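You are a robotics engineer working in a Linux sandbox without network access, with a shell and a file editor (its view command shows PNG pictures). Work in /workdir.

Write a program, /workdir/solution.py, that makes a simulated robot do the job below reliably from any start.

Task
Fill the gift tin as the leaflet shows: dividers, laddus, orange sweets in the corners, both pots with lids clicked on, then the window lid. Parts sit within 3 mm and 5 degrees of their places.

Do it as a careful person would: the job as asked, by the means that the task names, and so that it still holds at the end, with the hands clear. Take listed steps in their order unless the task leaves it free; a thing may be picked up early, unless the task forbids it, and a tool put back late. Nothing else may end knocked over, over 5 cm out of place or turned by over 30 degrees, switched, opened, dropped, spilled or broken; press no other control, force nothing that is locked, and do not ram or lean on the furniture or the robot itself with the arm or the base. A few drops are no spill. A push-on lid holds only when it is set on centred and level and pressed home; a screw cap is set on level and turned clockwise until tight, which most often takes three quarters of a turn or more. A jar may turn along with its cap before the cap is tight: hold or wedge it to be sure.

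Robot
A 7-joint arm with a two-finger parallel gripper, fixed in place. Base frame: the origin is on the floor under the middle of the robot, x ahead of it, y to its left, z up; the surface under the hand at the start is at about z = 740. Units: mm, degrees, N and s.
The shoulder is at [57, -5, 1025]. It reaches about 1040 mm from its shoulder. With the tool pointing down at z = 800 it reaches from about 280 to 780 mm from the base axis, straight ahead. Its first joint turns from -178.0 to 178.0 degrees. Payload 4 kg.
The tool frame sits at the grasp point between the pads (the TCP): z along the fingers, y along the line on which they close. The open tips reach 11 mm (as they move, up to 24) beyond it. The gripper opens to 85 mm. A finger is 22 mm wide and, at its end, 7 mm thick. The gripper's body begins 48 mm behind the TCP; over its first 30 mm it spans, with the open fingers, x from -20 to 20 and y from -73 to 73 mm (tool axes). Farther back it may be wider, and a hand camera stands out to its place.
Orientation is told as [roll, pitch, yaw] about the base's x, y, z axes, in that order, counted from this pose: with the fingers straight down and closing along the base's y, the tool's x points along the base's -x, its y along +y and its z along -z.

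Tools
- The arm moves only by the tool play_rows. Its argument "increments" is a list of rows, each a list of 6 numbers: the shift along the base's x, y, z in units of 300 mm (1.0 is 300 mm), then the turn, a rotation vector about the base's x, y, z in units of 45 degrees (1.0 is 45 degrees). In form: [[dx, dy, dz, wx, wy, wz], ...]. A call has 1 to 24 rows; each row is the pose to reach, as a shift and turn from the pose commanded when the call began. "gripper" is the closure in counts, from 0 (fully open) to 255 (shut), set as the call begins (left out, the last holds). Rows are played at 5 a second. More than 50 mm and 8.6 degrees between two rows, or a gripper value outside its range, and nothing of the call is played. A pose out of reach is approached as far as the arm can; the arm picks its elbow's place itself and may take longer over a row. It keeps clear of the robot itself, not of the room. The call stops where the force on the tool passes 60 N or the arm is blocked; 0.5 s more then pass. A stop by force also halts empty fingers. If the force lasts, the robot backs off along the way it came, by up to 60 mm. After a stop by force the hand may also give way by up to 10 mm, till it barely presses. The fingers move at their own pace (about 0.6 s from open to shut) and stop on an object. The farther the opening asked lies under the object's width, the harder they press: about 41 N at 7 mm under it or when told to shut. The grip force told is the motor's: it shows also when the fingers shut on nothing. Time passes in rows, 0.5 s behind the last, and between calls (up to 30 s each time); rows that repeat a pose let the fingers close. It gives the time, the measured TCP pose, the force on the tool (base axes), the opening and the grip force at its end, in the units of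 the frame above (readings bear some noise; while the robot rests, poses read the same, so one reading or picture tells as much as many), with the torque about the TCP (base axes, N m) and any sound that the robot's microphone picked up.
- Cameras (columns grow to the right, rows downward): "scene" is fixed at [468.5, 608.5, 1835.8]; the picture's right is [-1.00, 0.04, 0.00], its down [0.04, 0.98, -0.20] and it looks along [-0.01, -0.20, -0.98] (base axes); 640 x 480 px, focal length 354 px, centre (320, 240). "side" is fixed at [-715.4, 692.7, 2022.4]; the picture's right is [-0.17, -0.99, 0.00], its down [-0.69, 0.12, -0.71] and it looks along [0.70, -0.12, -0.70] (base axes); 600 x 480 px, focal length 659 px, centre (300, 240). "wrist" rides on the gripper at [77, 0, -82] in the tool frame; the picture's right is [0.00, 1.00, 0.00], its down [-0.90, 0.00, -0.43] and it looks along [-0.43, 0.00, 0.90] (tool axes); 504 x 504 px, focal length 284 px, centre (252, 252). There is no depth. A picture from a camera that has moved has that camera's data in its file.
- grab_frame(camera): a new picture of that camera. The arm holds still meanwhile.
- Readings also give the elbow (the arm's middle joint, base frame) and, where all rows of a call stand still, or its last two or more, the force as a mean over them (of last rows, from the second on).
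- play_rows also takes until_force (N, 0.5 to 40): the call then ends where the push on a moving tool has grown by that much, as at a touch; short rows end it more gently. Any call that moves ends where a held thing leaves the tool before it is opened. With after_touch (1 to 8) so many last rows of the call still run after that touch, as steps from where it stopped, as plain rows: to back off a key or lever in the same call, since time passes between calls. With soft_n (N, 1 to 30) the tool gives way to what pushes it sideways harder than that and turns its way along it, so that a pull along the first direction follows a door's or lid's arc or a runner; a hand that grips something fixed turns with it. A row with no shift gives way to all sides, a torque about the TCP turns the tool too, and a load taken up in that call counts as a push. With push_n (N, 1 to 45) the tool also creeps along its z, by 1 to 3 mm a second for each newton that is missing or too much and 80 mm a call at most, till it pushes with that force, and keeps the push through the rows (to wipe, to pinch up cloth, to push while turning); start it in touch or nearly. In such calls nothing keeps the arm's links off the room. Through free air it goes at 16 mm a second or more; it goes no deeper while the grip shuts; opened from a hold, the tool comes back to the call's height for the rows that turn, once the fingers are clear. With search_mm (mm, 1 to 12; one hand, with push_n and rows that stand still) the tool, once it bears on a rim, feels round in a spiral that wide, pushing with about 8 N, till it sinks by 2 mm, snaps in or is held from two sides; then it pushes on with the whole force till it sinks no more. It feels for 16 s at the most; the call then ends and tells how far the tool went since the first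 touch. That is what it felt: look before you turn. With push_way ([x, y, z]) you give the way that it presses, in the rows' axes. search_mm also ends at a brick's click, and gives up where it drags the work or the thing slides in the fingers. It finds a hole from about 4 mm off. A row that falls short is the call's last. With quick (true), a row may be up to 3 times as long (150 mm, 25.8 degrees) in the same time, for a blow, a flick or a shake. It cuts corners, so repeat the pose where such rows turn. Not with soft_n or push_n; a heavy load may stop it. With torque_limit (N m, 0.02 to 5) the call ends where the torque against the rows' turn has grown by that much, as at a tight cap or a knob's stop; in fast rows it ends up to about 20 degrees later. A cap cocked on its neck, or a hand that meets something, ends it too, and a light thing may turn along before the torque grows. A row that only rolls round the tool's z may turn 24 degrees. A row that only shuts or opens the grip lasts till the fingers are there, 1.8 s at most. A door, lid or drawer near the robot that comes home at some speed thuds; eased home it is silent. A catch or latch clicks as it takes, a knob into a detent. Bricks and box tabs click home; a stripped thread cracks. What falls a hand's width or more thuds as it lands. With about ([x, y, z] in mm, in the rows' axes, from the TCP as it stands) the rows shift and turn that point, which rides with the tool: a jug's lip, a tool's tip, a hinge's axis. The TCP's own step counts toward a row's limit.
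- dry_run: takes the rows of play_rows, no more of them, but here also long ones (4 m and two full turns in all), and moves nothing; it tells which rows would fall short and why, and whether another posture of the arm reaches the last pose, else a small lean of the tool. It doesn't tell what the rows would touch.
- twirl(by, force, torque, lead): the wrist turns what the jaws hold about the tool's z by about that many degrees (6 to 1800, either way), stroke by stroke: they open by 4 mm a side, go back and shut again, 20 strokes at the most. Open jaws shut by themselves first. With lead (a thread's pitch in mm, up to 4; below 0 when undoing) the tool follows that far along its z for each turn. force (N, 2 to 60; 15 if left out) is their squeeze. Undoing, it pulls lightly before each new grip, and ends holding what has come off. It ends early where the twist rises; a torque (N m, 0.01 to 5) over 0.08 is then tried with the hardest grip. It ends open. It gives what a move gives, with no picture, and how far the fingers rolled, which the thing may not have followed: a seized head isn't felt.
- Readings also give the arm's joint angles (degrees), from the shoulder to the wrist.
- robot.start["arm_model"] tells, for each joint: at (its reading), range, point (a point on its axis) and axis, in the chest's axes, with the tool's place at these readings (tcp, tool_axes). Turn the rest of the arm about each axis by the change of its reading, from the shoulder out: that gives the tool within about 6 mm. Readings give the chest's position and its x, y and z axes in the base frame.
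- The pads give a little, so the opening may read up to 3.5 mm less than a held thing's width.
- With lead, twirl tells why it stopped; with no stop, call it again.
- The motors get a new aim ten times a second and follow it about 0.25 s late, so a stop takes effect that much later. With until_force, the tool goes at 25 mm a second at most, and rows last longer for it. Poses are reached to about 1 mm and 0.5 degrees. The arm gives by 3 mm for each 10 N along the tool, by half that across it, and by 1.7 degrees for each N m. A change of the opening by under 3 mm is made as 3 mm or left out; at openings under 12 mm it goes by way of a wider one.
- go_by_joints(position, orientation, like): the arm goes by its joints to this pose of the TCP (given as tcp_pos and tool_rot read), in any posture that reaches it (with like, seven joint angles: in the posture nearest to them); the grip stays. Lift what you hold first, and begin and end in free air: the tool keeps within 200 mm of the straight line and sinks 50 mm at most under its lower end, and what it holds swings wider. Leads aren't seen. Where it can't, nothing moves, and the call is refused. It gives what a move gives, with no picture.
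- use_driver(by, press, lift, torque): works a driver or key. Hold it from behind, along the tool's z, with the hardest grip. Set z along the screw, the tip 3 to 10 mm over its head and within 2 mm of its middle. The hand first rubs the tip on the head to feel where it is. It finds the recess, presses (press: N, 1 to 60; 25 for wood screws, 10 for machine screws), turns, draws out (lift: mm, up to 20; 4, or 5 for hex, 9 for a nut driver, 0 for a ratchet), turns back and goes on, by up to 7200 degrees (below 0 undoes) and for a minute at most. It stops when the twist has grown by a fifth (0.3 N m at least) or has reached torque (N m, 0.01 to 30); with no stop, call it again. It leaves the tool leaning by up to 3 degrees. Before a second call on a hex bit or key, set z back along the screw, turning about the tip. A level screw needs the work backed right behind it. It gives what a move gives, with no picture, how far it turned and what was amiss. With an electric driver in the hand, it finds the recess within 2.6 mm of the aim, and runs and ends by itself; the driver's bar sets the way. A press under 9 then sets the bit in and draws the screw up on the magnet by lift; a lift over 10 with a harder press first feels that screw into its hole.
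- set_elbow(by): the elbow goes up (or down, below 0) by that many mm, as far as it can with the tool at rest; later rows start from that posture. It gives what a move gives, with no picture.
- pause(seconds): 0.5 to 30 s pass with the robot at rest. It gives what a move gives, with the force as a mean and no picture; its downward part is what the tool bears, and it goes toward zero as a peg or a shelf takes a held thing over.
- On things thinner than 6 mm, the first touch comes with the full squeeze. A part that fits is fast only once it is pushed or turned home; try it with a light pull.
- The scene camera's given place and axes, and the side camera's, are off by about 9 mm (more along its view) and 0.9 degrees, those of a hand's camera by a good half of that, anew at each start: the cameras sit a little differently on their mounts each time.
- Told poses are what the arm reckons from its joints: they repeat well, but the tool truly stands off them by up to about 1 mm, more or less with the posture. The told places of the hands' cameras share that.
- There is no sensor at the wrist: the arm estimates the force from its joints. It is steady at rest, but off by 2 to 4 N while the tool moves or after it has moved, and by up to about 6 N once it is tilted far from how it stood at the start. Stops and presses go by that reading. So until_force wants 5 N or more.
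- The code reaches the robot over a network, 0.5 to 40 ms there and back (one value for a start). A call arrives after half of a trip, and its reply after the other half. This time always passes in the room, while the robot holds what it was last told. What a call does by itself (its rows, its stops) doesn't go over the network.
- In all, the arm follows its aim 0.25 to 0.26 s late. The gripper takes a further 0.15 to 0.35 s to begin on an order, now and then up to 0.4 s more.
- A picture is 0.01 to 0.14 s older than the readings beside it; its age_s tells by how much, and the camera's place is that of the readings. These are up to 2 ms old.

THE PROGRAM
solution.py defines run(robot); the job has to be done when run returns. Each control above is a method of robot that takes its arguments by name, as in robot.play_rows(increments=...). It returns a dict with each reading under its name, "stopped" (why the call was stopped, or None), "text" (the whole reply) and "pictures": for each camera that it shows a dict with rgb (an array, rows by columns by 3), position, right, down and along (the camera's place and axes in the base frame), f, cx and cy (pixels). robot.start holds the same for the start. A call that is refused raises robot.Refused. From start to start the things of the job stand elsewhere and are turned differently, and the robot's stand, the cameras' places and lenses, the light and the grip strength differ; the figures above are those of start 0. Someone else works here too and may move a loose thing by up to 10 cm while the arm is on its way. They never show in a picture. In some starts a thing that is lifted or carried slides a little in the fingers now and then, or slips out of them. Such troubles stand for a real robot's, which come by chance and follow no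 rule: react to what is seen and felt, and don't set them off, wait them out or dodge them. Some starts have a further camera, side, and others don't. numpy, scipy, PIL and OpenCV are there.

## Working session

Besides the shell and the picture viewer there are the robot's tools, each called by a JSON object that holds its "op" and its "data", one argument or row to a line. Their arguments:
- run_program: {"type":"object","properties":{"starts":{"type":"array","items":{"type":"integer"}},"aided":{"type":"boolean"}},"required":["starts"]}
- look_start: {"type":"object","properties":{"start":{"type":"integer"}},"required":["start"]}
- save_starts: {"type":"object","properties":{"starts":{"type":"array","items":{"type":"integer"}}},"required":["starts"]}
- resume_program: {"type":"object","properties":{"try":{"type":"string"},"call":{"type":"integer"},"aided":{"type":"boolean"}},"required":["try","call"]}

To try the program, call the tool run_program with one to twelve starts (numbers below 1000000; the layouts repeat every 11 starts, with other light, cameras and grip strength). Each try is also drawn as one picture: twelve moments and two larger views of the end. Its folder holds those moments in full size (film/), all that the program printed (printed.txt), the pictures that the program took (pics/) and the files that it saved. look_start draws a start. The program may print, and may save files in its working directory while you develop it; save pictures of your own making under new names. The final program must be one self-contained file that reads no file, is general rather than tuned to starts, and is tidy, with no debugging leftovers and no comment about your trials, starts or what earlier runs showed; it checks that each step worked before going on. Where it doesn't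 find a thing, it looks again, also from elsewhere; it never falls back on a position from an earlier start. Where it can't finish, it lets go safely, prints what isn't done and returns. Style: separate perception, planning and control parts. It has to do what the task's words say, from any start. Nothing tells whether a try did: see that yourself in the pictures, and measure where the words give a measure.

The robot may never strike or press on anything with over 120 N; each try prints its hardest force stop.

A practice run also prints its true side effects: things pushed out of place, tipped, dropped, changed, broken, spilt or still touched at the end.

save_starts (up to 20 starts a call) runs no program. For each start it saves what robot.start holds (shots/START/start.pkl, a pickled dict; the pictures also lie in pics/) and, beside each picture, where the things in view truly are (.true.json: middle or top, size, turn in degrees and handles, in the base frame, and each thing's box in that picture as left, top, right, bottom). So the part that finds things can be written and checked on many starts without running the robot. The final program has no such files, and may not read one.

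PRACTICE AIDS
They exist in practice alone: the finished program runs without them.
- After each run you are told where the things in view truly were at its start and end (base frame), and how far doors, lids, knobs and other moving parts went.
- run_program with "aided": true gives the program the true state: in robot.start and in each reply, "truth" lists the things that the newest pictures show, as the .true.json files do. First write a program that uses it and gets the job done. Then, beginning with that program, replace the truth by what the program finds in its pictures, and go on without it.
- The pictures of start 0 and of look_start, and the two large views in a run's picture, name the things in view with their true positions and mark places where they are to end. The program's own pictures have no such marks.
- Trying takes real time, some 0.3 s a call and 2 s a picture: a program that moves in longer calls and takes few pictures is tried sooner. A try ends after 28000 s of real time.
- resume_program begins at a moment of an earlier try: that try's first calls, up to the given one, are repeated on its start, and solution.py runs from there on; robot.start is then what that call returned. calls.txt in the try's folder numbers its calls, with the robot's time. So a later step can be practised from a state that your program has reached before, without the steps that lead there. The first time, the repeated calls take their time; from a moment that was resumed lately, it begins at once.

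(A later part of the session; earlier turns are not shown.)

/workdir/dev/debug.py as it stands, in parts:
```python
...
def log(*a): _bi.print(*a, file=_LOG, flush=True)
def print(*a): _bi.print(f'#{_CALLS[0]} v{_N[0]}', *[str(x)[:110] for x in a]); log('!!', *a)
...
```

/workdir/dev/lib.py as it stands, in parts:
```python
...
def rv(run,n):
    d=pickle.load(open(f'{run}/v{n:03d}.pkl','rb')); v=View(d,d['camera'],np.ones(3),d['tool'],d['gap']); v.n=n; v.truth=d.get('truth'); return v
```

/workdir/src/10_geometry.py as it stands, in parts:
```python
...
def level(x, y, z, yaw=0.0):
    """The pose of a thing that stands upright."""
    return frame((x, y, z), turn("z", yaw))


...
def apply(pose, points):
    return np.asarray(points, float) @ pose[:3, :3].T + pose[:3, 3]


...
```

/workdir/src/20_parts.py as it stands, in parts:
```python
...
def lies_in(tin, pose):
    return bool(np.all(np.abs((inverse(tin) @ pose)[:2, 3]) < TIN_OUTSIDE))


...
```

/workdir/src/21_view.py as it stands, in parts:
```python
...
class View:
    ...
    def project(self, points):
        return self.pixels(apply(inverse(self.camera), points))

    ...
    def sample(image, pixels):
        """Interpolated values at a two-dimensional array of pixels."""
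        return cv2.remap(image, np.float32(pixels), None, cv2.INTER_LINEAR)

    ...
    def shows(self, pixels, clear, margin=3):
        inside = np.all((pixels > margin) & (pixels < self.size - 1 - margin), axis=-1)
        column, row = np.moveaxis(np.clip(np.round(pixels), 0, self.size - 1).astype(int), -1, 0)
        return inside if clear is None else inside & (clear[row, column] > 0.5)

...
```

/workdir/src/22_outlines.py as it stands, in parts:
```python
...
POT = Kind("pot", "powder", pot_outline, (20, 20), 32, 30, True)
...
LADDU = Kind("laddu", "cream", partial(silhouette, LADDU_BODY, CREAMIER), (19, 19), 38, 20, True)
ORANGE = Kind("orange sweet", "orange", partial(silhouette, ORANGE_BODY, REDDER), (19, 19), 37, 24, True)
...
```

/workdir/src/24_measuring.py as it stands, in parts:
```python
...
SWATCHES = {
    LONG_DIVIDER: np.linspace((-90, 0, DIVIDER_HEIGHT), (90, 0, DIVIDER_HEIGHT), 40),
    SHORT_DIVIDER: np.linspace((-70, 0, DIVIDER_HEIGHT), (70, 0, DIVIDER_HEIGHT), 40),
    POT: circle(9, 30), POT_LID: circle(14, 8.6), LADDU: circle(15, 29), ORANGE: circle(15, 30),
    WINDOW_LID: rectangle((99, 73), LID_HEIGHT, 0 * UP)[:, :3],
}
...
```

```bash
cd /workdir; cat src/50_bench* src/60_packer*
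```

```text
# ----------------------------------------------------------------------------------------------
# The job: getting about, looking, and keeping track of the parts
# ----------------------------------------------------------------------------------------------

@dataclass(eq=False)
class Part:
    """A part, where it was last seen, and the number of its place once it sits there."""

    kind: Kind
    pose: np.ndarray
    place: int = None


class Bench:
    """What is known about the things on the table, and the hand's ways among them."""

    def __init__(self, robot):
        self.arm = Arm(robot)
        self.eyes = Eyes(robot, self.arm)
        self.reach = Reach(robot.start)
        self.table, self.tray_yaw = TABLE_HEIGHT, 0.0
        self.fixtures, self.parts, self.missed_at = {}, [], []
        self.load = np.zeros((0, 3))

    @property
    def tin(self):
        return self.fixtures[TIN]

    def loose(self, kind):
        return [part for part in self.parts if part.kind is kind and part.place is None]

    def forget(self, part):
        self.parts.remove(part)
        self.missed_at.append(part.pose)

    def obstacles(self, near, but=None):
        things = list(self.fixtures.items()) + [(p.kind, p.pose) for p in self.parts if p is not but]
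        return [obstacle for kind, pose in things if kind is LEAFLET or apart(pose, near) < 300
                for obstacle in obstacles_of(kind, pose)]

    # Getting about

    def clears_leaflet(self, tool, margin=20):
        if LEAFLET not in self.fixtures:
            return True
        points = apply(tool, np.vstack([hand_points(self.arm.asked_gap), self.load]))
        return intrusion(points, obstacles_of(LEAFLET, self.fixtures[LEAFLET]), margin) == 0

    def lifted(self, tool):
        """The pose, raised if need be till the hand and its load pass over everything."""
        lowest = apply(tool, np.vstack([finger_points(0), finger_points(OPEN_GAP), self.load]))[:, 2].min()
        return raised(tool, max(0.0, self.table + CARRY_HEIGHT - lowest))

    def travel(self, goal, gap=None):
        """Goes up, across and down to the goal; the opening changes once the hand is up."""
        arm, above = self.arm, self.lifted(goal)
        if self.lifted(arm.aim)[2, 3] > arm.aim[2, 3] + 6:
            arm.move([raised(arm.aim, 6), self.lifted(arm.aim)], 15)
        route = self.reach.route(arm.aim, above, arm.joints[6], self.clears_leaflet)
        if goal[2, 3] < above[2, 3] - 1:
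            route += [moved(above, offset(above, goal) * share) for share in (0.3, 0.6, 0.85, 1)]
        arm.move(route, gap=gap)

    def look(self, target, distance, twist=0.0, least_lean=10):
        """A picture from the hand camera, with the fingers open, of what stands at a pose."""
        middle = raised(target, 20)[:3, 3]
        tool = view_pose(self.reach, self.eyes.mount, middle, distance, self.reach.polar(middle)[1] + twist,
                         lambda pose: self.clears_leaflet(pose, 35), least_lean)
        if tool is None:
            raise Mishap("no view point is within reach")
        self.travel(self.lifted(tool), OPEN_GAP)
        return self.eyes.wrist()

    def park(self, bearing=0.0):
        """Draws the hand in, out of the fixed cameras' way."""
        self.travel(frame(self.reach.point(330, bearing, self.table + 300), hand_rotation(bearing)), OPEN_GAP)

    # Finding

    def overviews(self):
        """Pictures from the fixed cameras, with the hand parked here and there."""
        for bearing in (0, -40, 35):
            self.park(bearing)
            for name in self.eyes.fixed_cameras:
                yield self.eyes.fixed(name)

    def survey(self):
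        """Finds the tin and the leaflet, calibrates the hand camera and counts the parts."""
        for view in self.overviews():
            found = {kind: spot(kind, view, self.reach.shoulder, 1200, self.table) for kind in (TIN, LEAFLET)}
            self.fixtures.update({kind: poses[0] for kind, poses in found.items() if poses})
            if len(self.fixtures) == len(found) and self.calibrate():
                break
        else:
            raise Mishap("the tin or the leaflet wasn't found")
        for kind, places in PLACES.items():
            for hint in self.hints(kind, view):
                if len(self.loose(kind)) < len(places):
                    self.scan(kind, hint)
        on_tray = [part for part in self.parts if part.kind in (POT, LADDU, ORANGE)]
        if len(on_tray) > 3:
            rows = row_direction([part.pose for part in on_tray])
            self.tray_yaw = yaw_of(self.tin) + wrap(rows - yaw_of(self.tin), 180)
        for part in self.parts:
            if part.kind.is_round:
                part.pose = level(*part.pose[:3, 3], self.tray_yaw)

    def calibrate(self):
        """Measures the hand camera's true place together with the tin; tells whether that worked."""
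        views = [self.look(self.tin, 230, twist, lean) for twist, lean in ((0, 12), (-90, 8), (90, 8))]
        self.eyes.mount_error = mount_from_gripper(views[0]).x
        for view in views:
            view.camera = view.tool @ self.eyes.mount
        for rough in spot(TIN, views[0], self.tin[:3, 3], 200, self.table)[:1]:
            rough, _ = refine(tin_outline, views[:1], rough, (9, 9, 1, FIXED, FIXED, 3), (8, 4, 2),
                              [span(8, 1), span(8, 1), [0], [0], [0], span(3, 1)])
            self.eyes.mount_error, tin, fit = mount_and_tin(views, self.eyes.mount_error, rough)
            if fit.share > 0.7:
                self.fixtures[TIN], self.table = tin, tin[2, 3]
                return True
        return False

    def measure_tin(self, view):
        """Updates the tin's pose from a close view; tells whether it shows where it was."""
        tin, fit = refine(rim_outline, [view], self.tin, (1, 1, FIXED, FIXED, FIXED, 0.4), (6, 3, 2))
        if fit.share > 0.5:
            self.fixtures[TIN] = level(*tin[:2, 3], self.tin[2, 3], yaw_of(tin))
        return fit.share > 0.3

    def hints(self, kind, view):
        """Places at which a fixed camera shows something like a part of this kind."""
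        leaflet = box_corners((-LEAFLET_HALF, LEAFLET_HALF), [0], [0])
        leaflet = np.vstack([leaflet, leaflet + (0, LEAFLET_DEPTH, LEAFLET_HEIGHT)])
        printed = view.cover([apply(self.fixtures[LEAFLET], leaflet)])
        for pose in spot(RACK if kind in DIVIDERS else kind, view, self.reach.shoulder, 1100, self.table, 0.4):
            known = any(part.kind.is_round and apart(part.pose, pose) < 30 for part in self.parts)
            if not known and view.shows(view.project(pose[:3, 3]), 1 - printed):
                yield pose

    def scan(self, kind, target):
        """Looks round a place for parts of this kind, and notes the round ones of any kind."""
        try:
            view = self.look(target, 230 if kind in DIVIDERS else 280)
        except Mishap as mishap:
            print(f"Can't look there: {mishap}.")
            return
        if kind in DIVIDERS:
            rack = find_box(RACK, view, target[:3, 3], 200, self.table)
            if rack is not None:
                self.fixtures[RACK] = rack
                for found in find_dividers(view, rack):
                    self.note(*found)
        if kind is WINDOW_LID:
            self.note(kind, find_box(kind, view, target[:3, 3], 200, self.table))
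        self.note_round(view, target, 180)

    def note_round(self, view, middle, reach):
        for kind in ROUND_KINDS:
            for pose in find_round(kind, view, middle[:3, 3], reach, self.table, self.tin):
                self.note(kind, level(*pose[:3, 3], self.tray_yaw))

    def note(self, kind, pose):
        """Enters a part that was seen, or updates the loose one that it is."""
        if pose is None:
            return
        same = [part for part in self.parts if part.kind is kind and apart(part.pose, pose) < 20]
        if not same:
            self.parts.append(Part(kind, pose))
        elif same[0].place is None:
            same[0].pose = pose

    def places_to_search(self, kind):
        """Where a part went missing, then what the fixed cameras hint at, then the whole table."""
        while self.missed_at:
            yield self.missed_at.pop()
        for view in self.overviews():
            yield from itertools.islice(self.hints(kind, view), 4)
        top, bearing = self.eyes.fixed(), self.reach.polar(self.tin[:3, 3])[1]
        for radius, aside in itertools.product((620, 860, 400), (0, 22, 44, 66, -22, -44, -66)):
            point = self.reach.point(radius, bearing + aside, self.table)
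            if top.shows(top.project(point), top.clear):
                yield frame(point)

    def find(self, kind):
        """The loose parts of this kind; if none is known, it looks for one."""
        targets = self.places_to_search(kind)
        while not self.loose(kind):
            target = next(targets, None)
            if target is None:
                raise Mishap(f"no {kind.name} was found")
            self.scan(kind, target)
        return self.loose(kind)
# ----------------------------------------------------------------------------------------------
# The job: moving the parts into the tin
# ----------------------------------------------------------------------------------------------

TOLERANCE, ENTRY_HEIGHT, MISHAPS_PER_STEP = 2.2, 25.0, 8


class Packer:
    """Takes one part after the other, sets it in its place and checks it there."""

    def __init__(self, bench):
        self.bench, self.arm, self.eyes = bench, bench.arm, bench.eyes
        self.part = self.held = None

    def open_places(self, kind):
        taken = [part.place for part in self.bench.parts if part.kind is kind]
        return [number for number in range(len(PLACES[kind])) if number not in taken]

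    def open_steps(self):
        return [kind for kind in PLACES if self.open_places(kind)]

    def place_pose(self, kind, number):
        return self.bench.tin @ PLACES[kind][number]

    def pack(self):
        """Works through the steps, going back to an earlier one if its part is found amiss."""
        mishaps = dict.fromkeys(PLACES, 0)
        while self.open_steps():
            kind = self.open_steps()[0]
            try:
                if kind is WINDOW_LID:
                    self.inspect()
                self.transfer(kind)
            except Mishap as mishap:
                print(f"{kind.name.capitalize()}: {mishap}.")
                self.recover()
                mishaps[kind] += 1
                if mishaps[kind] > MISHAPS_PER_STEP:
                    raise

    def transfer(self, kind):
        part, number, plan = self.approach(kind)
        self.take(part, plan.grip)
        if is_near(part.pose, self.place_pose(kind, number)) and kind.is_round and kind is not POT_LID:
            self.shift_to(self.place_pose(kind, number))
        else:
            self.set_in(number, plan.spin)
        self.let_go()
        self.check(part, number)

    # Taking

    def choose(self, kind):
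        """The next part and place: first what lies amiss in the tin, else the farthest part."""
        bench, numbers = self.bench, self.open_places(kind)
        part = max(bench.find(kind), key=lambda p: (lies_in(bench.tin, p.pose), bench.reach.polar(p.pose[:3, 3])[0]))
        if not lies_in(bench.tin, part.pose):
            return part, numbers[0]
        number = min(numbers, key=lambda n: apart(self.place_pose(kind, n), part.pose))
        place_yaw = yaw_of(self.place_pose(kind, number))
        turned = 0 if kind.is_round else wrap(yaw_of(part.pose) - place_yaw, 180)
        part.pose = level(*part.pose[:3, 3], place_yaw + turned)
        return part, number

    def plan(self, part, number):
        bench, place = self.bench, self.place_pose(part.kind, number)
        around = bench.obstacles(part.pose, None if part.kind is WINDOW_LID else part)
        plan = plan_transfer(bench.reach, part.kind, part.pose, place, around, bench.obstacles(place, part))
        if plan is None:
            bench.forget(part)
            raise Mishap("there is no room to take it")
        return plan

    def approach(self, kind):
        """Hovers over the next part and measures it there; gives it, its place's number and the plan."""
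        bench = self.bench
        for _ in range(6):
            part, number = self.choose(kind)
            bench.travel(raised(self.plan(part, number).grip, HOVER), OPEN_GAP)
            view = self.eyes.wrist()
            pose = confirm(kind, view, part.pose)
            if pose is None:
                bench.forget(part)
            bench.note_round(view, part.pose, 120)
            if pose is not None:
                part.pose = pose
                return part, number, self.plan(part, number)
        raise Mishap("it isn't where it was seen")

    def holds(self):
        handling = HANDLING[self.part.kind]
        return handling.squeeze + 1.5 < self.arm.gap < handling.approach - 6

    def take(self, part, grip):
        arm, handling = self.arm, HANDLING[part.kind]
        self.part = part
        self.bench.travel(raised(grip, 45), handling.approach)
        if arm.feel(grip, 7, 3) > 2.5:
            raise Mishap("the fingers met something on the way down")
        arm.grip(handling.squeeze)
        if not self.holds():
            raise Mishap("the fingers didn't get it")
        self.held = inverse(arm.pose) @ part.pose
        self.held[1, 3] = 0
        along, across = (span(half, half / 2) for half in part.kind.half)
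        self.bench.load = apply(self.held, box_corners(along, across, [0]))

    # Setting in

    def goal_for(self, place):
        return place @ inverse(self.held)

    def measure_held(self, view):
        """Notes how the part sits in the fingers, if it has slid."""
        kind, expected = self.part.kind, view.tool @ self.held
        if kind.is_round:
            spread = (3, 3, 3, FIXED, FIXED, FIXED)
        else:
            spread = (3, 3, 3, 2, 2, 3) if kind is WINDOW_LID else (3, 1, 1, FIXED, FIXED, 0.5)
        pose, fit = refine(kind.outline, [view], expected, spread, (8, 4, 2))
        if fit.share > 0.45 and not (kind.is_round and np.linalg.norm(offset(pose, expected)[:3]) < 2):
            self.held = inverse(view.tool) @ pose

    def target(self, number, spin):
        """Where the held part has to go; a pot lid goes where its pot stands."""
        kind = self.part.kind
        place = self.place_pose(kind, number) @ level(0, 0, 0, spin)
        if kind is POT_LID:
            place[:2, 3] = next(p for p in self.bench.parts if p.kind is POT and p.place == number).pose[:2, 3]
        return place

    def set_in(self, number, spin):
        """Carries the held part over its place, looks, and sets it in; it may take several tries."""
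        bench, kind = self.bench, self.part.kind
        handling = HANDLING[kind]
        for _ in range(4):
            bench.travel(raised(self.goal_for(self.target(number, spin)), handling.over))
            view = self.eyes.wrist()
            if not self.holds():
                raise Mishap("it has left the fingers")
            if kind is not WINDOW_LID and not bench.measure_tin(view):
                raise Mishap("the tin isn't where it was")
            self.measure_held(view)
            place = self.target(number, spin)
            self.arm.move([raised(self.goal_for(place), handling.over - 2)], 5)
            lower = self.click_on if kind is POT_LID else self.lower if kind.is_round else self.seat
            if lower(place):
                if kind is POT_LID:
                    self.shift_to(self.place_pose(kind, number) @ level(0, 0, 0, spin))
                return
            self.arm.back_off(5)
        raise Mishap("it won't go into its place")

    def lower(self, place):
        """Lowers a round part into its cell as far as the fingers can follow it."""
        handling, goal = HANDLING[self.part.kind], self.goal_for(place)
        drop = rise_to_clear(goal, (handling.release, handling.width), self.bench.obstacles(place, self.part))
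        return self.arm.feel(raised(goal, drop), 6, 2.5) < 4

    def seat(self, place):
        """Lowers a close-fitting part, feeling for the way in wherever it meets an edge."""
        arm, goal = self.arm, self.goal_for(place)
        height, stalls = arm.feel(raised(goal, ENTRY_HEIGHT), 6, 2.5) + ENTRY_HEIGHT, 0
        while height > 6 and stalls < 10 and self.holds():
            arm.wiggle(raised(goal, height - 3), min(1 + 0.4 * stalls, 3))
            stalls = stalls + 1 if arm.pose[2, 3] - goal[2, 3] > height - 1 else 0
            height = arm.pose[2, 3] - goal[2, 3]
        return height <= 6 and self.holds() and arm.feel(raised(goal, -4)) < 8

    def click_on(self, place):
        """Sets a pot lid on and presses, ever harder, till it clicks."""
        arm, clicks = self.arm, self.arm.clicks
        if arm.feel(raised(self.goal_for(place), -4)) > 9:
            return False
        for force in (10, 17, 25, 35, 45):
            if arm.clicks == clicks and self.holds():
                arm.press(force)
        return arm.clicks > clicks

    def shift_to(self, place):
        """Lifts the held part just off the floor and sets it down in the middle of its cell."""
        goal = self.goal_for(place)
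        self.arm.back_off(2)
        self.arm.move([frame(np.r_[goal[:2, 3], self.arm.pose[2, 3]], goal[:3, :3])], 2)
        self.arm.feel(goal)

    def let_go(self):
        self.part.pose = self.arm.pose @ self.held
        self.arm.grip(HANDLING[self.part.kind].release)
        self.part = self.held = None
        self.bench.load = np.zeros((0, 3))

    # Checking and recovering

    def judge(self, part, number, view, tolerance):
        """Books a part as sitting in its place, as loose or as missing, by what the view shows."""
        place = self.place_pose(part.kind, number)
        pose = confirm(part.kind, view, place, FIXED if part.kind.is_round else 3)
        part.place = None
        if pose is None:
            self.bench.forget(part)
            raise Mishap(f"a {part.kind.name} doesn't show in its place")
        part.pose, miss = pose, offset(place, pose)
        if np.linalg.norm(miss[:2]) > tolerance or np.abs(miss[2:]).max() > 3:
            raise Mishap(f"a {part.kind.name} sits {np.linalg.norm(miss[:3]):.1f} mm off its place")
        part.place = number

    def check(self, part, number):
        self.bench.travel(raised(self.arm.aim, HOVER), OPEN_GAP)
        view = self.eyes.wrist()
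        if part.kind is not WINDOW_LID:
            self.bench.measure_tin(view)
        self.judge(part, number, view, TOLERANCE)

    def inspect(self):
        """A last look at the sweets and the pots before the tin is closed."""
        view = self.bench.look(self.bench.tin, 230)
        self.bench.measure_tin(view)
        for part in list(self.bench.parts):
            if part.kind in (POT_LID, LADDU, ORANGE) and part.place is not None:
                self.judge(part, part.place, view, TOLERANCE + 0.6)

    def recover(self):
        """Frees the hand: what it still holds goes back to where it was taken from."""
        arm, bench, part = self.arm, self.bench, self.part
        if part is None:
            return
        try:
            if self.held is not None and self.holds():
                bench.travel(raised(self.goal_for(part.pose), 45))
                self.seat(part.pose) if part.kind in DIVIDERS else arm.feel(self.goal_for(part.pose), 6, 2.5)
                self.let_go()
        except Mishap as mishap:
            print(f"Putting it back: {mishap}.")
        if self.part is not None:
            if self.held is not None:
                part.pose = level(*arm.pose[:2, 3], bench.table)
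            bench.forget(part)
            arm.grip(max(arm.asked_gap, HANDLING[part.kind].release))
            self.part = self.held = None
            bench.load = np.zeros((0, 3))


def run(robot):
    bench = Bench(robot)
    packer = Packer(bench)
    try:
        bench.survey()
        packer.pack()
        print("The tin is filled and closed.")
    except Mishap as mishap:
        print(f"Giving up: {mishap}. Not done:", ", ".join(kind.name for kind in packer.open_steps()))
    try:
        bench.park()
    except Mishap as mishap:
        print(f"The hand can't be parked: {mishap}.")
```

```bash
cd /workdir; cat dev/build.sh dev/debug.py dev/t4.py dev/sub.py dev/lg.sh dev/ov.py dev/lib.py; ls runs; nproc; free -g
```

```text
#!/bin/bash
# build.sh [extra files...]: solution.py = src/* + extras
cd /workdir
python - "$@" <<'P'
import glob,sys
parts=[open(f).read().rstrip('\n') for f in sorted(glob.glob('src/*.py'))+sys.argv[1:]]
text=parts[0]+'\n\n'+'\n\n\n'.join(parts[1:])+'\n'
open('solution.py','w').write(text); compile(text,'solution.py','exec')
P
# ---- practice-only tracing ----
import pickle as _pk, os as _os, time as _time, builtins as _bi
np.set_printoptions(precision=2, suppress=True, linewidth=200)
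_TRUTH = [None]; _N = [0]; _CALLS = [0]; _LAST = [None]
_LOG = open('log.txt', 'w')
def log(*a): _bi.print(*a, file=_LOG, flush=True)
def print(*a): _bi.print(f'#{_CALLS[0]} v{_N[0]}', *[str(x)[:110] for x in a]); log('!!', *a)
def _f(v, d=1): return '[' + ' '.join(f'{x + 0:.{d}f}' for x in np.round(v, d)) + ']'
_play0 = Arm._play
def _play(self, poses, **o):
    _play0(self, poses, **o)
    extra = [l for l in _LAST[0]['text'].split('\n') if l.split(':')[0] not in ('time','tcp_pos','tool_rot','contact_force','torque','finger_gap','gripper_force','joint angles','elbow','chest position','chest axes','mean force',"joints allow a turn about the tool's z of")]
    log(f'   #{_CALLS[0]} n={len(poses)}', *[f'{k[:5]}={v}' for k, v in o.items() if k != 'push_way'], f'z={self.pose[2,3]:.1f} e' + _f(offset(poses[-1], self.pose)), 'F' + _f(self.force, 0), f'gap {self.gap}/{self.asked_gap:.0f} g{_LAST[0]["gripper_force"]:.0f}', 'q' + _f(self.joints, 0), (self.stopped or '').replace('the force on the tool changed by as much as was asked', 'touch').split(';')[0], *[e for e in extra if e != self.stopped])
Arm._play = _play
class _Rob:
    def __init__(s, r): s.r = r; s.start = r.start; s.Refused = r.Refused
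    def __getattr__(s, n):
        f = getattr(s.r, n)
        def g(**k):
            _CALLS[0] += 1; o = f(**k)
            if 'tcp_pos' in o: _LAST[0] = o
            if n == 'grab_frame': _TRUTH[0] = o.get('truth')
            if n == 'pause' and 'heard' in o['text']: log('   pause', o['text'].split('heard')[1])
            return o
        return g
_wrist0, _fixed0 = Eyes.wrist, Eyes.fixed
def _keep(v, name):
    _N[0] += 1; v.n = _N[0]; log(f'   picture {v.n} {name} call#{_CALLS[0]} by', *[f.name for f in __import__('traceback').extract_stack()[-5:-2]])
    _pk.dump(dict(rgb=np.uint8(np.clip(v.rgb, 0, 255)), f=v.focal, cx=v.centre[0]+.5, cy=v.centre[1]+.5, camera=v.camera, tool=v.tool, gap=v.gap, truth=_TRUTH[0]), open(f'v{v.n:03d}.pkl', 'wb'))
    return v
Eyes.wrist = lambda s: _keep(_wrist0(s), 'wrist')
Eyes.fixed = lambda s, name='scene': _keep(_fixed0(s, name), name)
_refine0 = refine
_OVER = {}; _QUIET = [0]; _FIT = [None]
def refine(outline, views, rough, spread, *a, **k):
    pose, fit = _refine0(outline, views, rough, spread, *a, **k)
    kind = next((q for q in (TIN, RACK, *PLACES) if q.outline is outline), None); name = kind.name if kind else 'rim'
    v = views[-1]
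    col = colour_share(v, kind.colour, apply(pose, SWATCHES[kind])) if kind in SWATCHES else 0
    log(f'   {"." if _QUIET[0] else ""}fit {name} v{v.n} x' + _f(fit.x), f'{fit.hits}/{fit.visible} c{col:.2f} at', _f(pose[:3, 3]), f'{yaw_of(pose):.1f}')
    _OVER.setdefault(v.n, []).append((sightings_of(outline, [v], pose)[0].edges(np.zeros(6))[2], rough, pose, name, _QUIET[0], fit.hits, fit.visible, col))
    return pose, fit
_find_round0 = find_round
def find_round(*a):
    _QUIET[0] = 1
    try: return _find_round0(*a)
    finally: _QUIET[0] = 0
def _trace(cls, name, before=None, after=None):
    f0 = getattr(cls, name)
    def f(s, *a, **k):
        if before: before(s, *a)
        r = f0(s, *a, **k)
        if after: after(s, r, *a)
        return r
    setattr(cls, name, f)
_trace(Packer, 'transfer', lambda s, k: log('=====', k.name, s.open_places(k)[0], f't={_LAST[0]["time"]:.0f}'))
_trace(Packer, 'plan', None, lambda s, t, part, n: log(f'  plan {t.cost:.1f} at', _f(part.pose[:3, 3]), f'lean {lean_of(t.grip):.0f} twist {s.bench.reach.twist(t.grip):.0f} spin {t.spin} side {wrap(heading_of(t.grip) - yaw_of(part.pose)):.0f} stretch {s.bench.reach.stretch(t.grip):.0f}'))
for _n in ('seat', 'lower', 'click_on'):
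    _trace(Packer, _n, None, lambda s, r, place, _n=_n: log(f'  {_n} {r}', _f(offset(s.goal_for(place), s.arm.pose))))
_trace(Bench, 'survey', None, lambda s, r: (log('mount', _f(s.eyes.mount_error, 2), 'tin', _f(s.tin[:3, 3]), f'{yaw_of(s.tin):.1f}'), [log('  part', p.kind.name, _f(p.pose[:3, 3]), f'{yaw_of(p.pose):.0f}') for p in s.parts]))
_trace(Bench, 'forget', lambda s, p: log('  forget', p.kind.name, _f(p.pose[:3, 3])))
def _truth_near(p):
    ts = [t for t in (_TRUTH[0] or []) if 'centre' in t]
    if not ts: return ''
    t = min(ts, key=lambda t: np.linalg.norm(np.array(t['centre']) - p))
    return f"{t['name']} {t['centre']} d{_f(np.array(t['centre']) - p)} yaw {t.get('yaw')} tilt {t.get('tilt')}"
def _held_truth(s, view):
    e = view.tool @ s.held; log('   TRUTH held', _truth_near(apply(e, [0, 0, {WINDOW_LID: 27}.get(s.part.kind, s.part.kind.height / 2)])))
_trace(Packer, 'measure_held', _held_truth)
def _placed_truth(s, part, number, view, tol):
    e = s.place_pose(part.kind, number); log('   TRUTH placed', _truth_near(apply(e, [0, 0, {WINDOW_LID: 27}.get(part.kind, part.kind.height / 2)])))
_trace(Packer, 'judge', _placed_truth)
def _save(s, k):
    b = s.bench; names = lambda k: k.name
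    _pk.dump(dict(parts=[(p.kind.name, p.pose, p.place) for p in b.parts], fixtures={k.name: v for k, v in b.fixtures.items()}, table=b.table, tray_yaw=b.tray_yaw, mount=b.eyes.mount_error, aim=b.arm.aim, gap=b.arm.asked_gap), open(f'state_{_CALLS[0]}.pk', 'wb'))
_trace(Packer, 'transfer', _save)
_run0 = run
def run(robot):
    try: _run0(_Rob(robot))
    finally: _pk.dump(_OVER, open('over.pk', 'wb'))
TOLERANCE=7
def _pack(self):
    for kind in PLACES:
        bad=0
        while self.open_places(kind) and bad<3:
            try: self.transfer(kind)
            except Mishap as m:
                print(f"{kind.name}: {m}."); bad+=1+2*('found' in str(m)); at=self.arm.pose
                self.recover()
                if 'left' in str(m):
                    self.bench.look(level(*at[:2,3],740),250); log('   TRUTH slip',[ (t['name'],t['centre'],t['tilt']) for t in _TRUTH[0] or [] if 'centre' in t and np.linalg.norm(np.array(t['centre'][:2])-at[:2,3])<110])
Packer.pack=_pack
def _places(self,kind):
    while self.missed_at: yield self.missed_at.pop()
    self.park(); yield from itertools.islice(self.hints(kind,self.eyes.fixed()),2)
Bench.places_to_search=_places
def sub(f,a,b,n=1):
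    import glob
    f=glob.glob(f'/workdir/src/{f}*')[0] if f[0].isdigit() else f
    t=open(f).read(); assert t.count(a)>=1,(f,a); assert n==0 or t.count(a)==n,(f,a,t.count(a)); open(f,'w').write(t.replace(a,b))
#!/bin/bash
# lg.sh run pattern [before] [after]
grep -v '\.fit' /workdir/runs/$1/log.txt | grep -v '   picture' | sed 's/ q\[[^]]*\]//; s/ at \[.*\] -\?[0-9.]*$//; s/; the commanded pose is now the measured one//; s/ 0\.0 0\.0 0\.0\]/]/' | cut -c1-${W:-150} | grep -E -B${3:-0} -A${4:-0} -- "$2"
# ov.py run cols scale n n ... [crop=x,y,w,h]
exec(open('/workdir/dev/lib.py').read())
a=sys.argv; run=sorted(glob.glob(f'/workdir/runs/*{a[1]}'))[-1]; O=pickle.load(open(run+'/over.pk','rb')) if os.path.exists(run+'/over.pk') else {}
crop=[tuple(map(int,k[5:].split(','))) for k in a if k.startswith('crop=')]; raw='raw' in a
ns=[]
for k in a[4:]:
    if k[0].isdigit(): p=list(map(int,k.split('-'))); ns+=range(p[0],p[-1]+1)
ims=[]
for n in ns:
    im=draw(rv(run,n),[] if raw else [o[0] for o in O.get(n,[])],s=float(a[3]),rad=12,crop=(crop[0][:2],*crop[0][2:]) if crop else None).copy(); cv2.putText(im,str(n),(4,20),0,.7,(255,255,255),2); ims.append(im)
sheet(ims,int(a[2]))
import pickle,glob,sys,os; sys.path.insert(0,"/workdir/dev")
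for _f in sorted(glob.glob('/workdir/src/*.py')):
    exec(compile(open(_f).read(),_f,'exec'))
np.set_printoptions(precision=2,suppress=True,linewidth=200)
def draw(view,pts,cols=((255,0,0),(0,0,255),(255,0,255),(0,255,255),(255,255,0),(0,255,0)),s=2,crop=None,gamma=0.8,rad=16):
    im=cv2.resize(np.uint8(255*np.clip(view.rgb/255,0,1)**gamma),None,fx=s,fy=s,interpolation=cv2.INTER_CUBIC)
    for i,P in enumerate(pts):
        for p in P:
            if np.abs(p).max()<2000: cv2.circle(im,tuple(np.round(((p+.5)*s-.5)*16).astype(int)),rad,cols[i%len(cols)],-1,cv2.LINE_AA,4)
    if crop is not None:
        (x,y),w,h=crop; x=int(np.clip(x-w/2,0,view.size[0]-w)*s); y=int(np.clip(y-h/2,0,view.size[1]-h)*s); im=im[y:y+int(h*s),x:x+int(w*s)]
    return im
def sheet(ims,cols,out='/tmp/m1.png'):
    h=max(i.shape[0] for i in ims); w=max(i.shape[1] for i in ims)
    W=np.zeros((h*(-(-len(ims)//cols)),w*cols,3),np.uint8)
    for k,i in enumerate(ims): W[h*(k//cols):h*(k//cols)+i.shape[0],w*(k%cols):w*(k%cols)+i.shape[1]]=i
    cv2.imwrite(out,W[:,:,::-1])
def rawview(f,X):
    d=pickle.load(open(f,'rb')); C=np.c_[d['right'],d['down'],d['along']]
    T=frame(d['p'],Rotation.from_matrix(C@CAMERA_MOUNT[:3,:3].T).as_matrix())
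    g=colour_gains(d['rgb']); v=View(d,T@CAMERA_MOUNT@nudge(X),np.ones(3) if g is None else g,T,d['gap']); v.truth=d.get('truth'); return v
_J=pickle.load(open('/workdir/dev/joint.pk','rb')); JX={s:z[:6] for s,z in zip(_J[0],_J[4])}; JT={s:z[6:10] for s,z in zip(_J[0],_J[4])}
def jv(s,n): return rawview(f'/workdir/runs/005_start{s}/{n}.pkl',JX[s])
def tri(obs):
    A=np.zeros((3,3));b=np.zeros(3)
    for v,uv in obs:
        d=unit(v.camera[:3,:3]@np.r_[(np.array(uv)-v.centre)/v.focal,1]); M=np.eye(3)-np.outer(d,d); A+=M; b+=M@v.camera[:3,3]
    p=np.linalg.solve(A,b); return p,[float(np.linalg.norm(v.project(p)-uv).round(1)) for v,uv in obs]
JX[4]=np.array([4.09,3.57,-0.54,0.36,0.1,-0.37])
def v4(n): return rawview(f'/workdir/runs/004_start4/{n}.pkl',JX[4])
def startview(s,cam='scene'):
    o=pickle.load(open(f'/workdir/shots/{s}/start.pkl','rb')); p=o['pictures'].get(cam)
    if p is None: return None
    return View(p,frame(p['position'],np.c_[p['right'],p['down'],p['along']]),colour_gains(p['rgb']))
def rv(run,n):
    d=pickle.load(open(f'{run}/v{n:03d}.pkl','rb')); v=View(d,d['camera'],np.ones(3),d['tool'],d['gap']); v.n=n; v.truth=d.get('truth'); return v
002_start4
003_start4
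004_start4
005_start0
005_start1
005_start2
005_start3
005_start6
005_start7
005_start8
006_start3
007_start3
007_start6
008_start3
009_start3
009_start4
010_start3
010_start4
011_start6
012_start22
012_start23
012_start24
012_start27
012_start29
012_start30
2
               total        used        free      shared  buff/cache   available
Mem:               3           0           3           0           0           3
Swap:              0           0           0
```

View /workdir/start0/pics/000_scene.png

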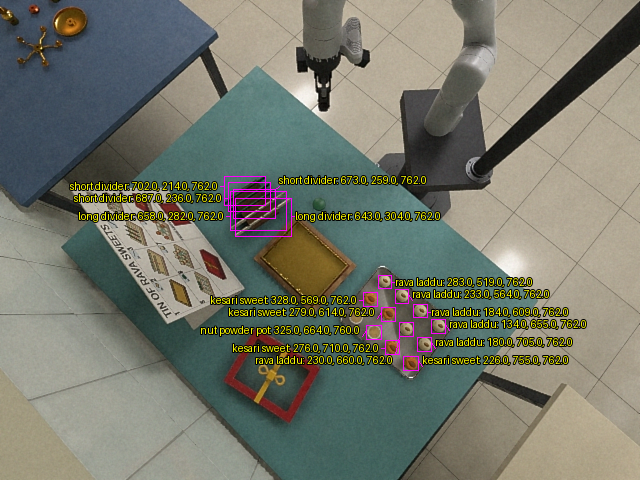

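```bash
cd /workdir; grep -h "picture" runs/012_start22/log.txt | awk '{print $2, $6,$7,$8}' | tr '\n' ';' | cut -c1-3000; echo; python - <<'P'
exec(open('/workdir/dev/lib.py').read())
v=rv('runs/012_start22',60)
for t in v.truth: print(t)
P
```

```text
1 f survey overviews;2 survey calibrate look;3 survey calibrate look;4 survey calibrate look;5 survey scan look;6 survey scan look;7 survey scan look;8 survey scan look;9 survey scan look;10 survey scan look;11 f transfer approach;12 f transfer set_in;13 f transfer check;14 choose find _places;15 find scan look;16 f transfer approach;17 f transfer set_in;18 run _pack look;19 find scan look;20 choose find _places;21 find scan look;22 f transfer approach;23 f transfer set_in;24 f transfer check;25 f transfer approach;26 f transfer set_in;27 f transfer check;28 f transfer approach;29 f transfer set_in;30 f transfer check;31 f transfer approach;32 f transfer set_in;33 f transfer check;34 f transfer approach;35 f transfer set_in;36 f transfer set_in;37 f transfer set_in;38 f transfer set_in;39 f transfer approach;40 f transfer set_in;41 f transfer check;42 f transfer approach;43 f transfer set_in;44 f transfer check;45 f transfer approach;46 f transfer set_in;47 f transfer check;48 f transfer approach;49 f transfer set_in;50 f transfer check;51 f transfer approach;52 f transfer set_in;53 f transfer check;54 f transfer approach;55 f transfer set_in;56 f transfer check;57 f transfer approach;58 f transfer set_in;59 f transfer check;60 f transfer approach;61 f transfer set_in;62 f transfer check;63 f transfer approach;64 f transfer set_in;65 f transfer set_in;66 f transfer set_in;67 f transfer set_in;68 f transfer approach;69 f transfer set_in;70 f transfer check;71 f transfer approach;72 f transfer set_in;73 f transfer approach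;74 f transfer set_in;75 f transfer approach;76 f transfer set_in;77 f transfer approach;78 f transfer set_in;79 f transfer set_in;80 f transfer set_in;81 f transfer set_in;82 f transfer approach;83 run _pack look;84 find scan look;85 f transfer approach;86 f transfer set_in;87 f transfer set_in;88 f transfer set_in;89 f transfer set_in;

{'name': 'long divider', 'centre': [538.0, 468.0, 760.0], 'size': [203.0, 3.0, 20.0], 'yaw': 135.0, 'tilt': 0, 'foot_top_z': [750.0, 770.0]}
{'name': 'long divider', 'centre': [502.0, 432.0, 760.0], 'size': [203.0, 3.0, 20.0], 'yaw': 135.0, 'tilt': 0, 'foot_top_z': [750.0, 770.0]}
{'name': 'short divider', 'centre': [557.0, 414.0, 760.0], 'size': [152.0, 3.0, 20.0], 'yaw': 45.0, 'tilt': 0, 'foot_top_z': [750.0, 770.0]}
{'name': 'short divider', 'centre': [484.0, 485.0, 760.0], 'size': [152.0, 3.0, 20.0], 'yaw': 45.0, 'tilt': 0, 'foot_top_z': [750.0, 770.0]}
{'name': 'short divider', 'centre': [520.0, 450.0, 760.0], 'size': [152.0, 3.0, 20.0], 'yaw': 45.0, 'tilt': 0, 'foot_top_z': [750.0, 770.0]}
{'name': 'rava laddu', 'centre': [502.0, 397.0, 768.0], 'size': [38.0, 38.0, 37.0], 'yaw': -44.0, 'tilt': 0, 'foot_top_z': [750.0, 787.0]}
{'name': 'rava laddu', 'centre': [184.0, 609.0, 762.0], 'size': [38.0, 38.0, 37.0], 'yaw': -42.0, 'tilt': 0, 'foot_top_z': [744.0, 781.0]}
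{'name': 'rava laddu', 'centre': [233.0, 564.0, 762.0], 'size': [38.0, 38.0, 37.0], 'yaw': -42.0, 'tilt': 0, 'foot_top_z': [744.0, 781.0]}
{'name': 'rava laddu', 'centre': [283.0, 519.0, 762.0], 'size': [38.0, 38.0, 37.0], 'yaw': -42.0, 'tilt': 0, 'foot_top_z': [744.0, 781.0]}
{'name': 'rava laddu', 'centre': [466.0, 430.0, 768.0], 'size': [38.0, 38.0, 37.0], 'yaw': -45.0, 'tilt': 0, 'foot_top_z': [750.0, 787.0]}
{'name': 'rava laddu', 'centre': [538.0, 504.0, 768.0], 'size': [38.0, 38.0, 37.0], 'yaw': -44.0, 'tilt': 0, 'foot_top_z': [750.0, 787.0]}
{'name': 'kesari sweet', 'centre': [279.0, 614.0, 762.0], 'size': [38.0, 38.0, 37.0], 'yaw': -42.0, 'tilt': 0, 'foot_top_z': [744.0, 781.0]}
{'name': 'kesari sweet', 'centre': [328.0, 569.0, 762.0], 'size': [38.0, 38.0, 37.0], 'yaw': -42.0, 'tilt': 0, 'foot_top_z': [744.0, 781.0]}
{'name': 'kesari sweet', 'centre': [226.0, 755.0, 762.0], 'size': [38.0, 38.0, 37.0], 'yaw': -42.0, 'tilt': 0, 'foot_top_z': [744.0, 781.0]}
{'name': 'kesari sweet', 'centre': [276.0, 710.0, 762.0], 'size': [38.0, 38.0, 37.0], 'yaw': -42.0, 'tilt': 0, 'foot_top_z': [744.0, 781.0]}
{'name': 'nut powder pot', 'centre': [499.0, 467.0, 766.0], 'size': [40.0, 40.0, 32.0], 'yaw': -40.0, 'tilt': 0, 'foot_top_z': [750.0, 782.0]}
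```

```bash
cd /workdir; python dev/ov.py 012_start22 3 1 56 57 58 59 62 64 70 71 83
```

```text
(no output)
```

View /tmp/m1.png

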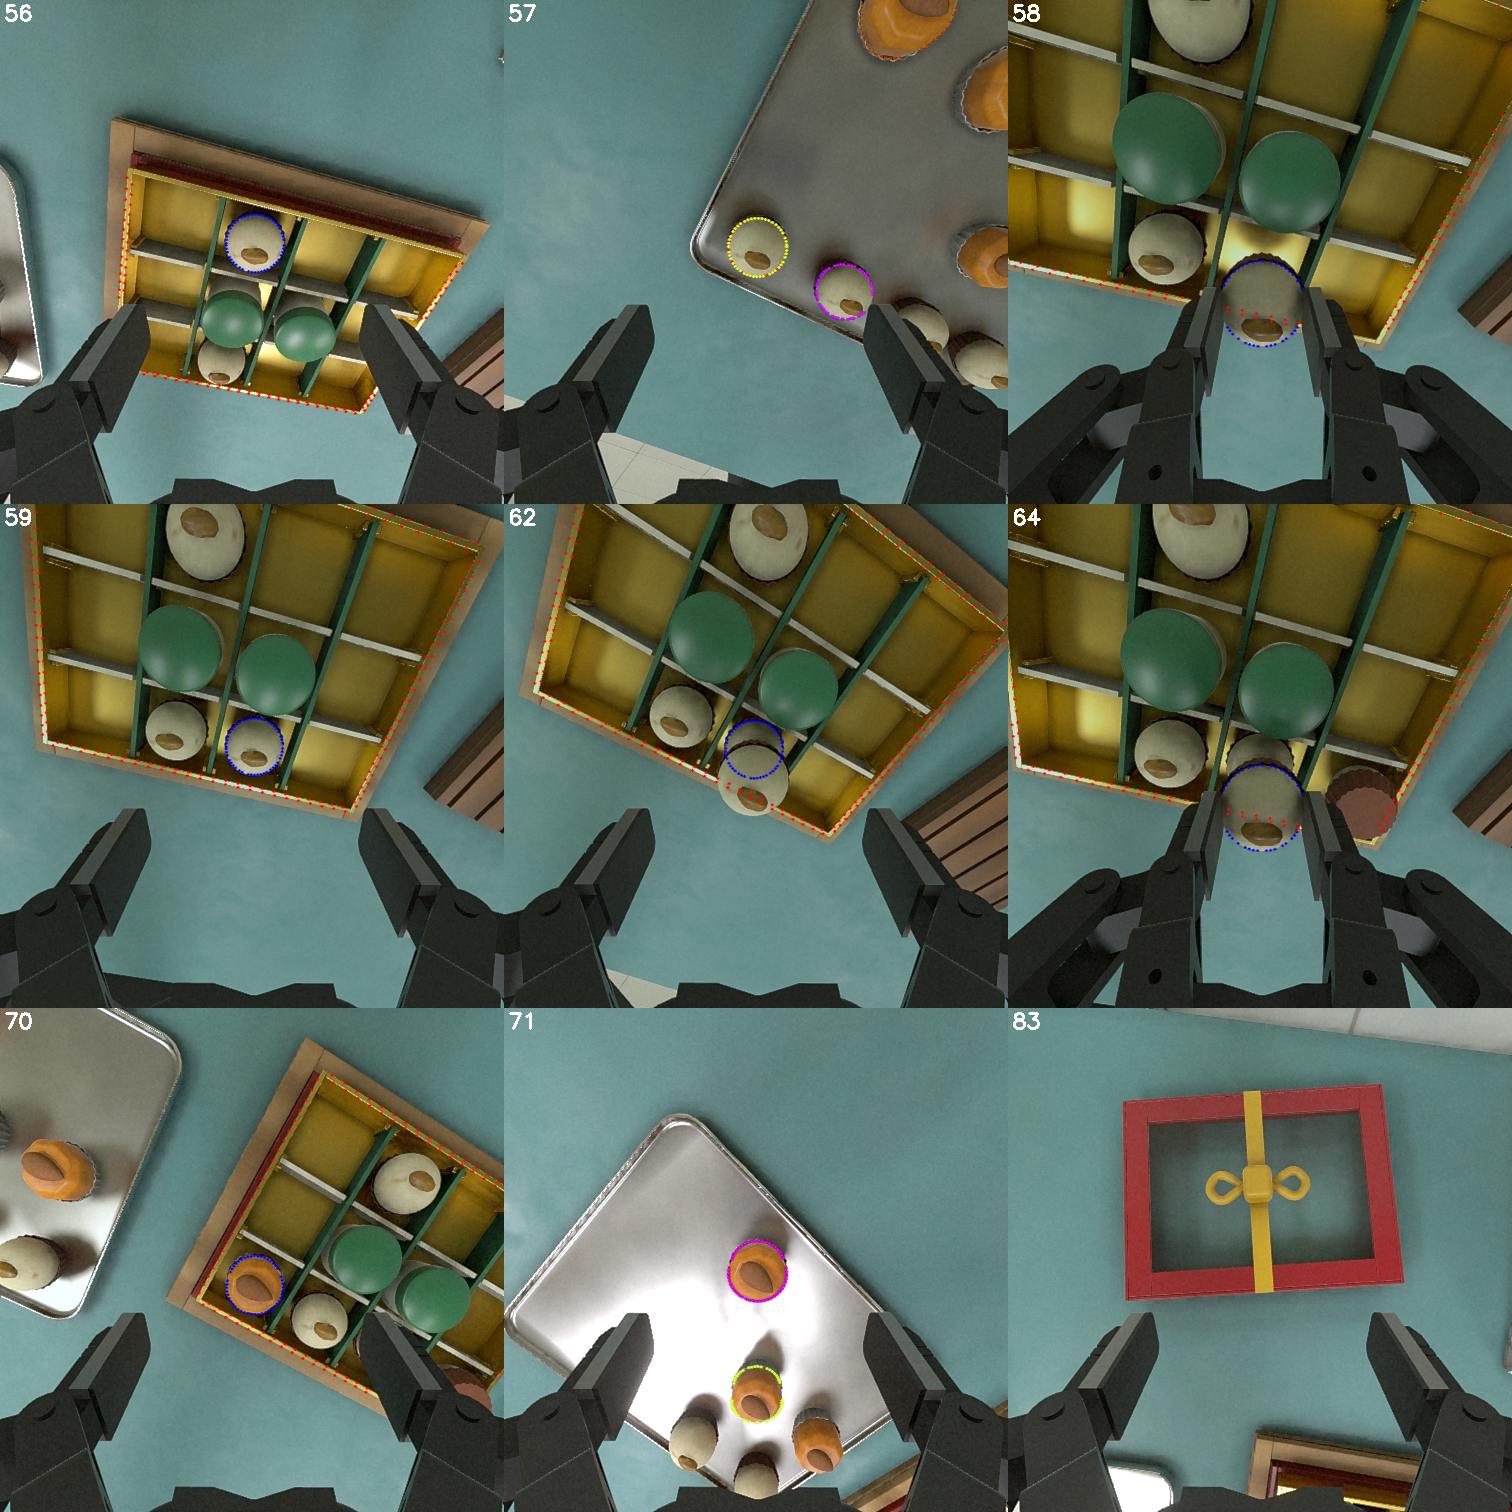

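```bash
cd /workdir; cat > dev/cases.py <<'P'
exec(open('/workdir/dev/lib.py').read())
import re
NAMES={'rava laddu':LADDU,'kesari sweet':ORANGE,'nut powder pot':POT}
def run_tin(run):
    m=re.search(r'tin \[(\S+) (\S+) (\S+)\] (\S+)',open(run+'/log.txt').read()); return level(*map(float,m.groups()))
def views(pattern,by=None):
    for run in sorted(glob.glob(f'/workdir/runs/{pattern}')):
        tin=run_tin(run)
        for m in re.finditer(r'picture (\d+) wrist call#\d+ by (.*)',open(run+'/log.txt').read()):
            if int(m[1])>4 and (by is None or re.search(by,m[2])):
                v=rv(run,int(m[1])); v.run=run; v.by=m[2]; yield v,tin
P
python - <<'P'
exec(open('/workdir/dev/cases.py').read())
names=set(); rows=[]
for v,tin in views('012*','check|approach'):
    for t in v.truth or []:
        names.add(t['name'])
        k=NAMES.get(t['name'])
        if k in (LADDU,ORANGE) and t['tilt']==0:
            pose=level(*t['centre'][:2],t['foot_top_z'][0]); px=v.project(apply(pose,SWATCHES[k]))
            if v.shows(px,v.clear,10).all():
                h=[np.median(v.sample(c,px[None])) for c in v.hsv]; rows.append((k.name,lies_in(tin,pose),*h))
print(names)
for k in ('laddu','orange sweet'):
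  for i in (0,1):
    a=np.array([r[2:] for r in rows if r[0]==k and r[1]==i]); print(k,i,len(a)); print(np.percentile(a,[0,2,10,50,90,98,100],axis=0).T)
P
```

```text
{'kesari sweet', 'long divider', 'short divider', 'nut powder pot', 'rava laddu'}
laddu 0 112
[[41.44 41.64 43.14 52.31 60.   62.34 63.97]
 [ 0.18  0.2   0.22  0.26  0.31  0.33  0.35]
 [ 0.45  0.45  0.49  0.56  0.64  0.69  0.78]]
laddu 1 90
[[43.32 43.6  44.68 48.41 62.14 64.11 66.19]
 [ 0.23  0.24  0.25  0.28  0.32  0.34  0.35]
 [ 0.36  0.38  0.46  0.55  0.64  0.66  0.67]]
orange sweet 0 119
[[24.73 25.49 26.47 28.56 30.9  31.46 31.64]
 [ 0.51  0.6   0.69  0.79  0.84  0.85  0.85]
 [ 0.48  0.5   0.52  0.62  0.71  0.73  0.77]]
orange sweet 1 15
[[28.01 28.04 28.16 29.16 31.76 31.96 32.01]
 [ 0.73  0.73  0.74  0.79  0.84  0.85  0.85]
 [ 0.53  0.53  0.54  0.59  0.67  0.68  0.69]]
```

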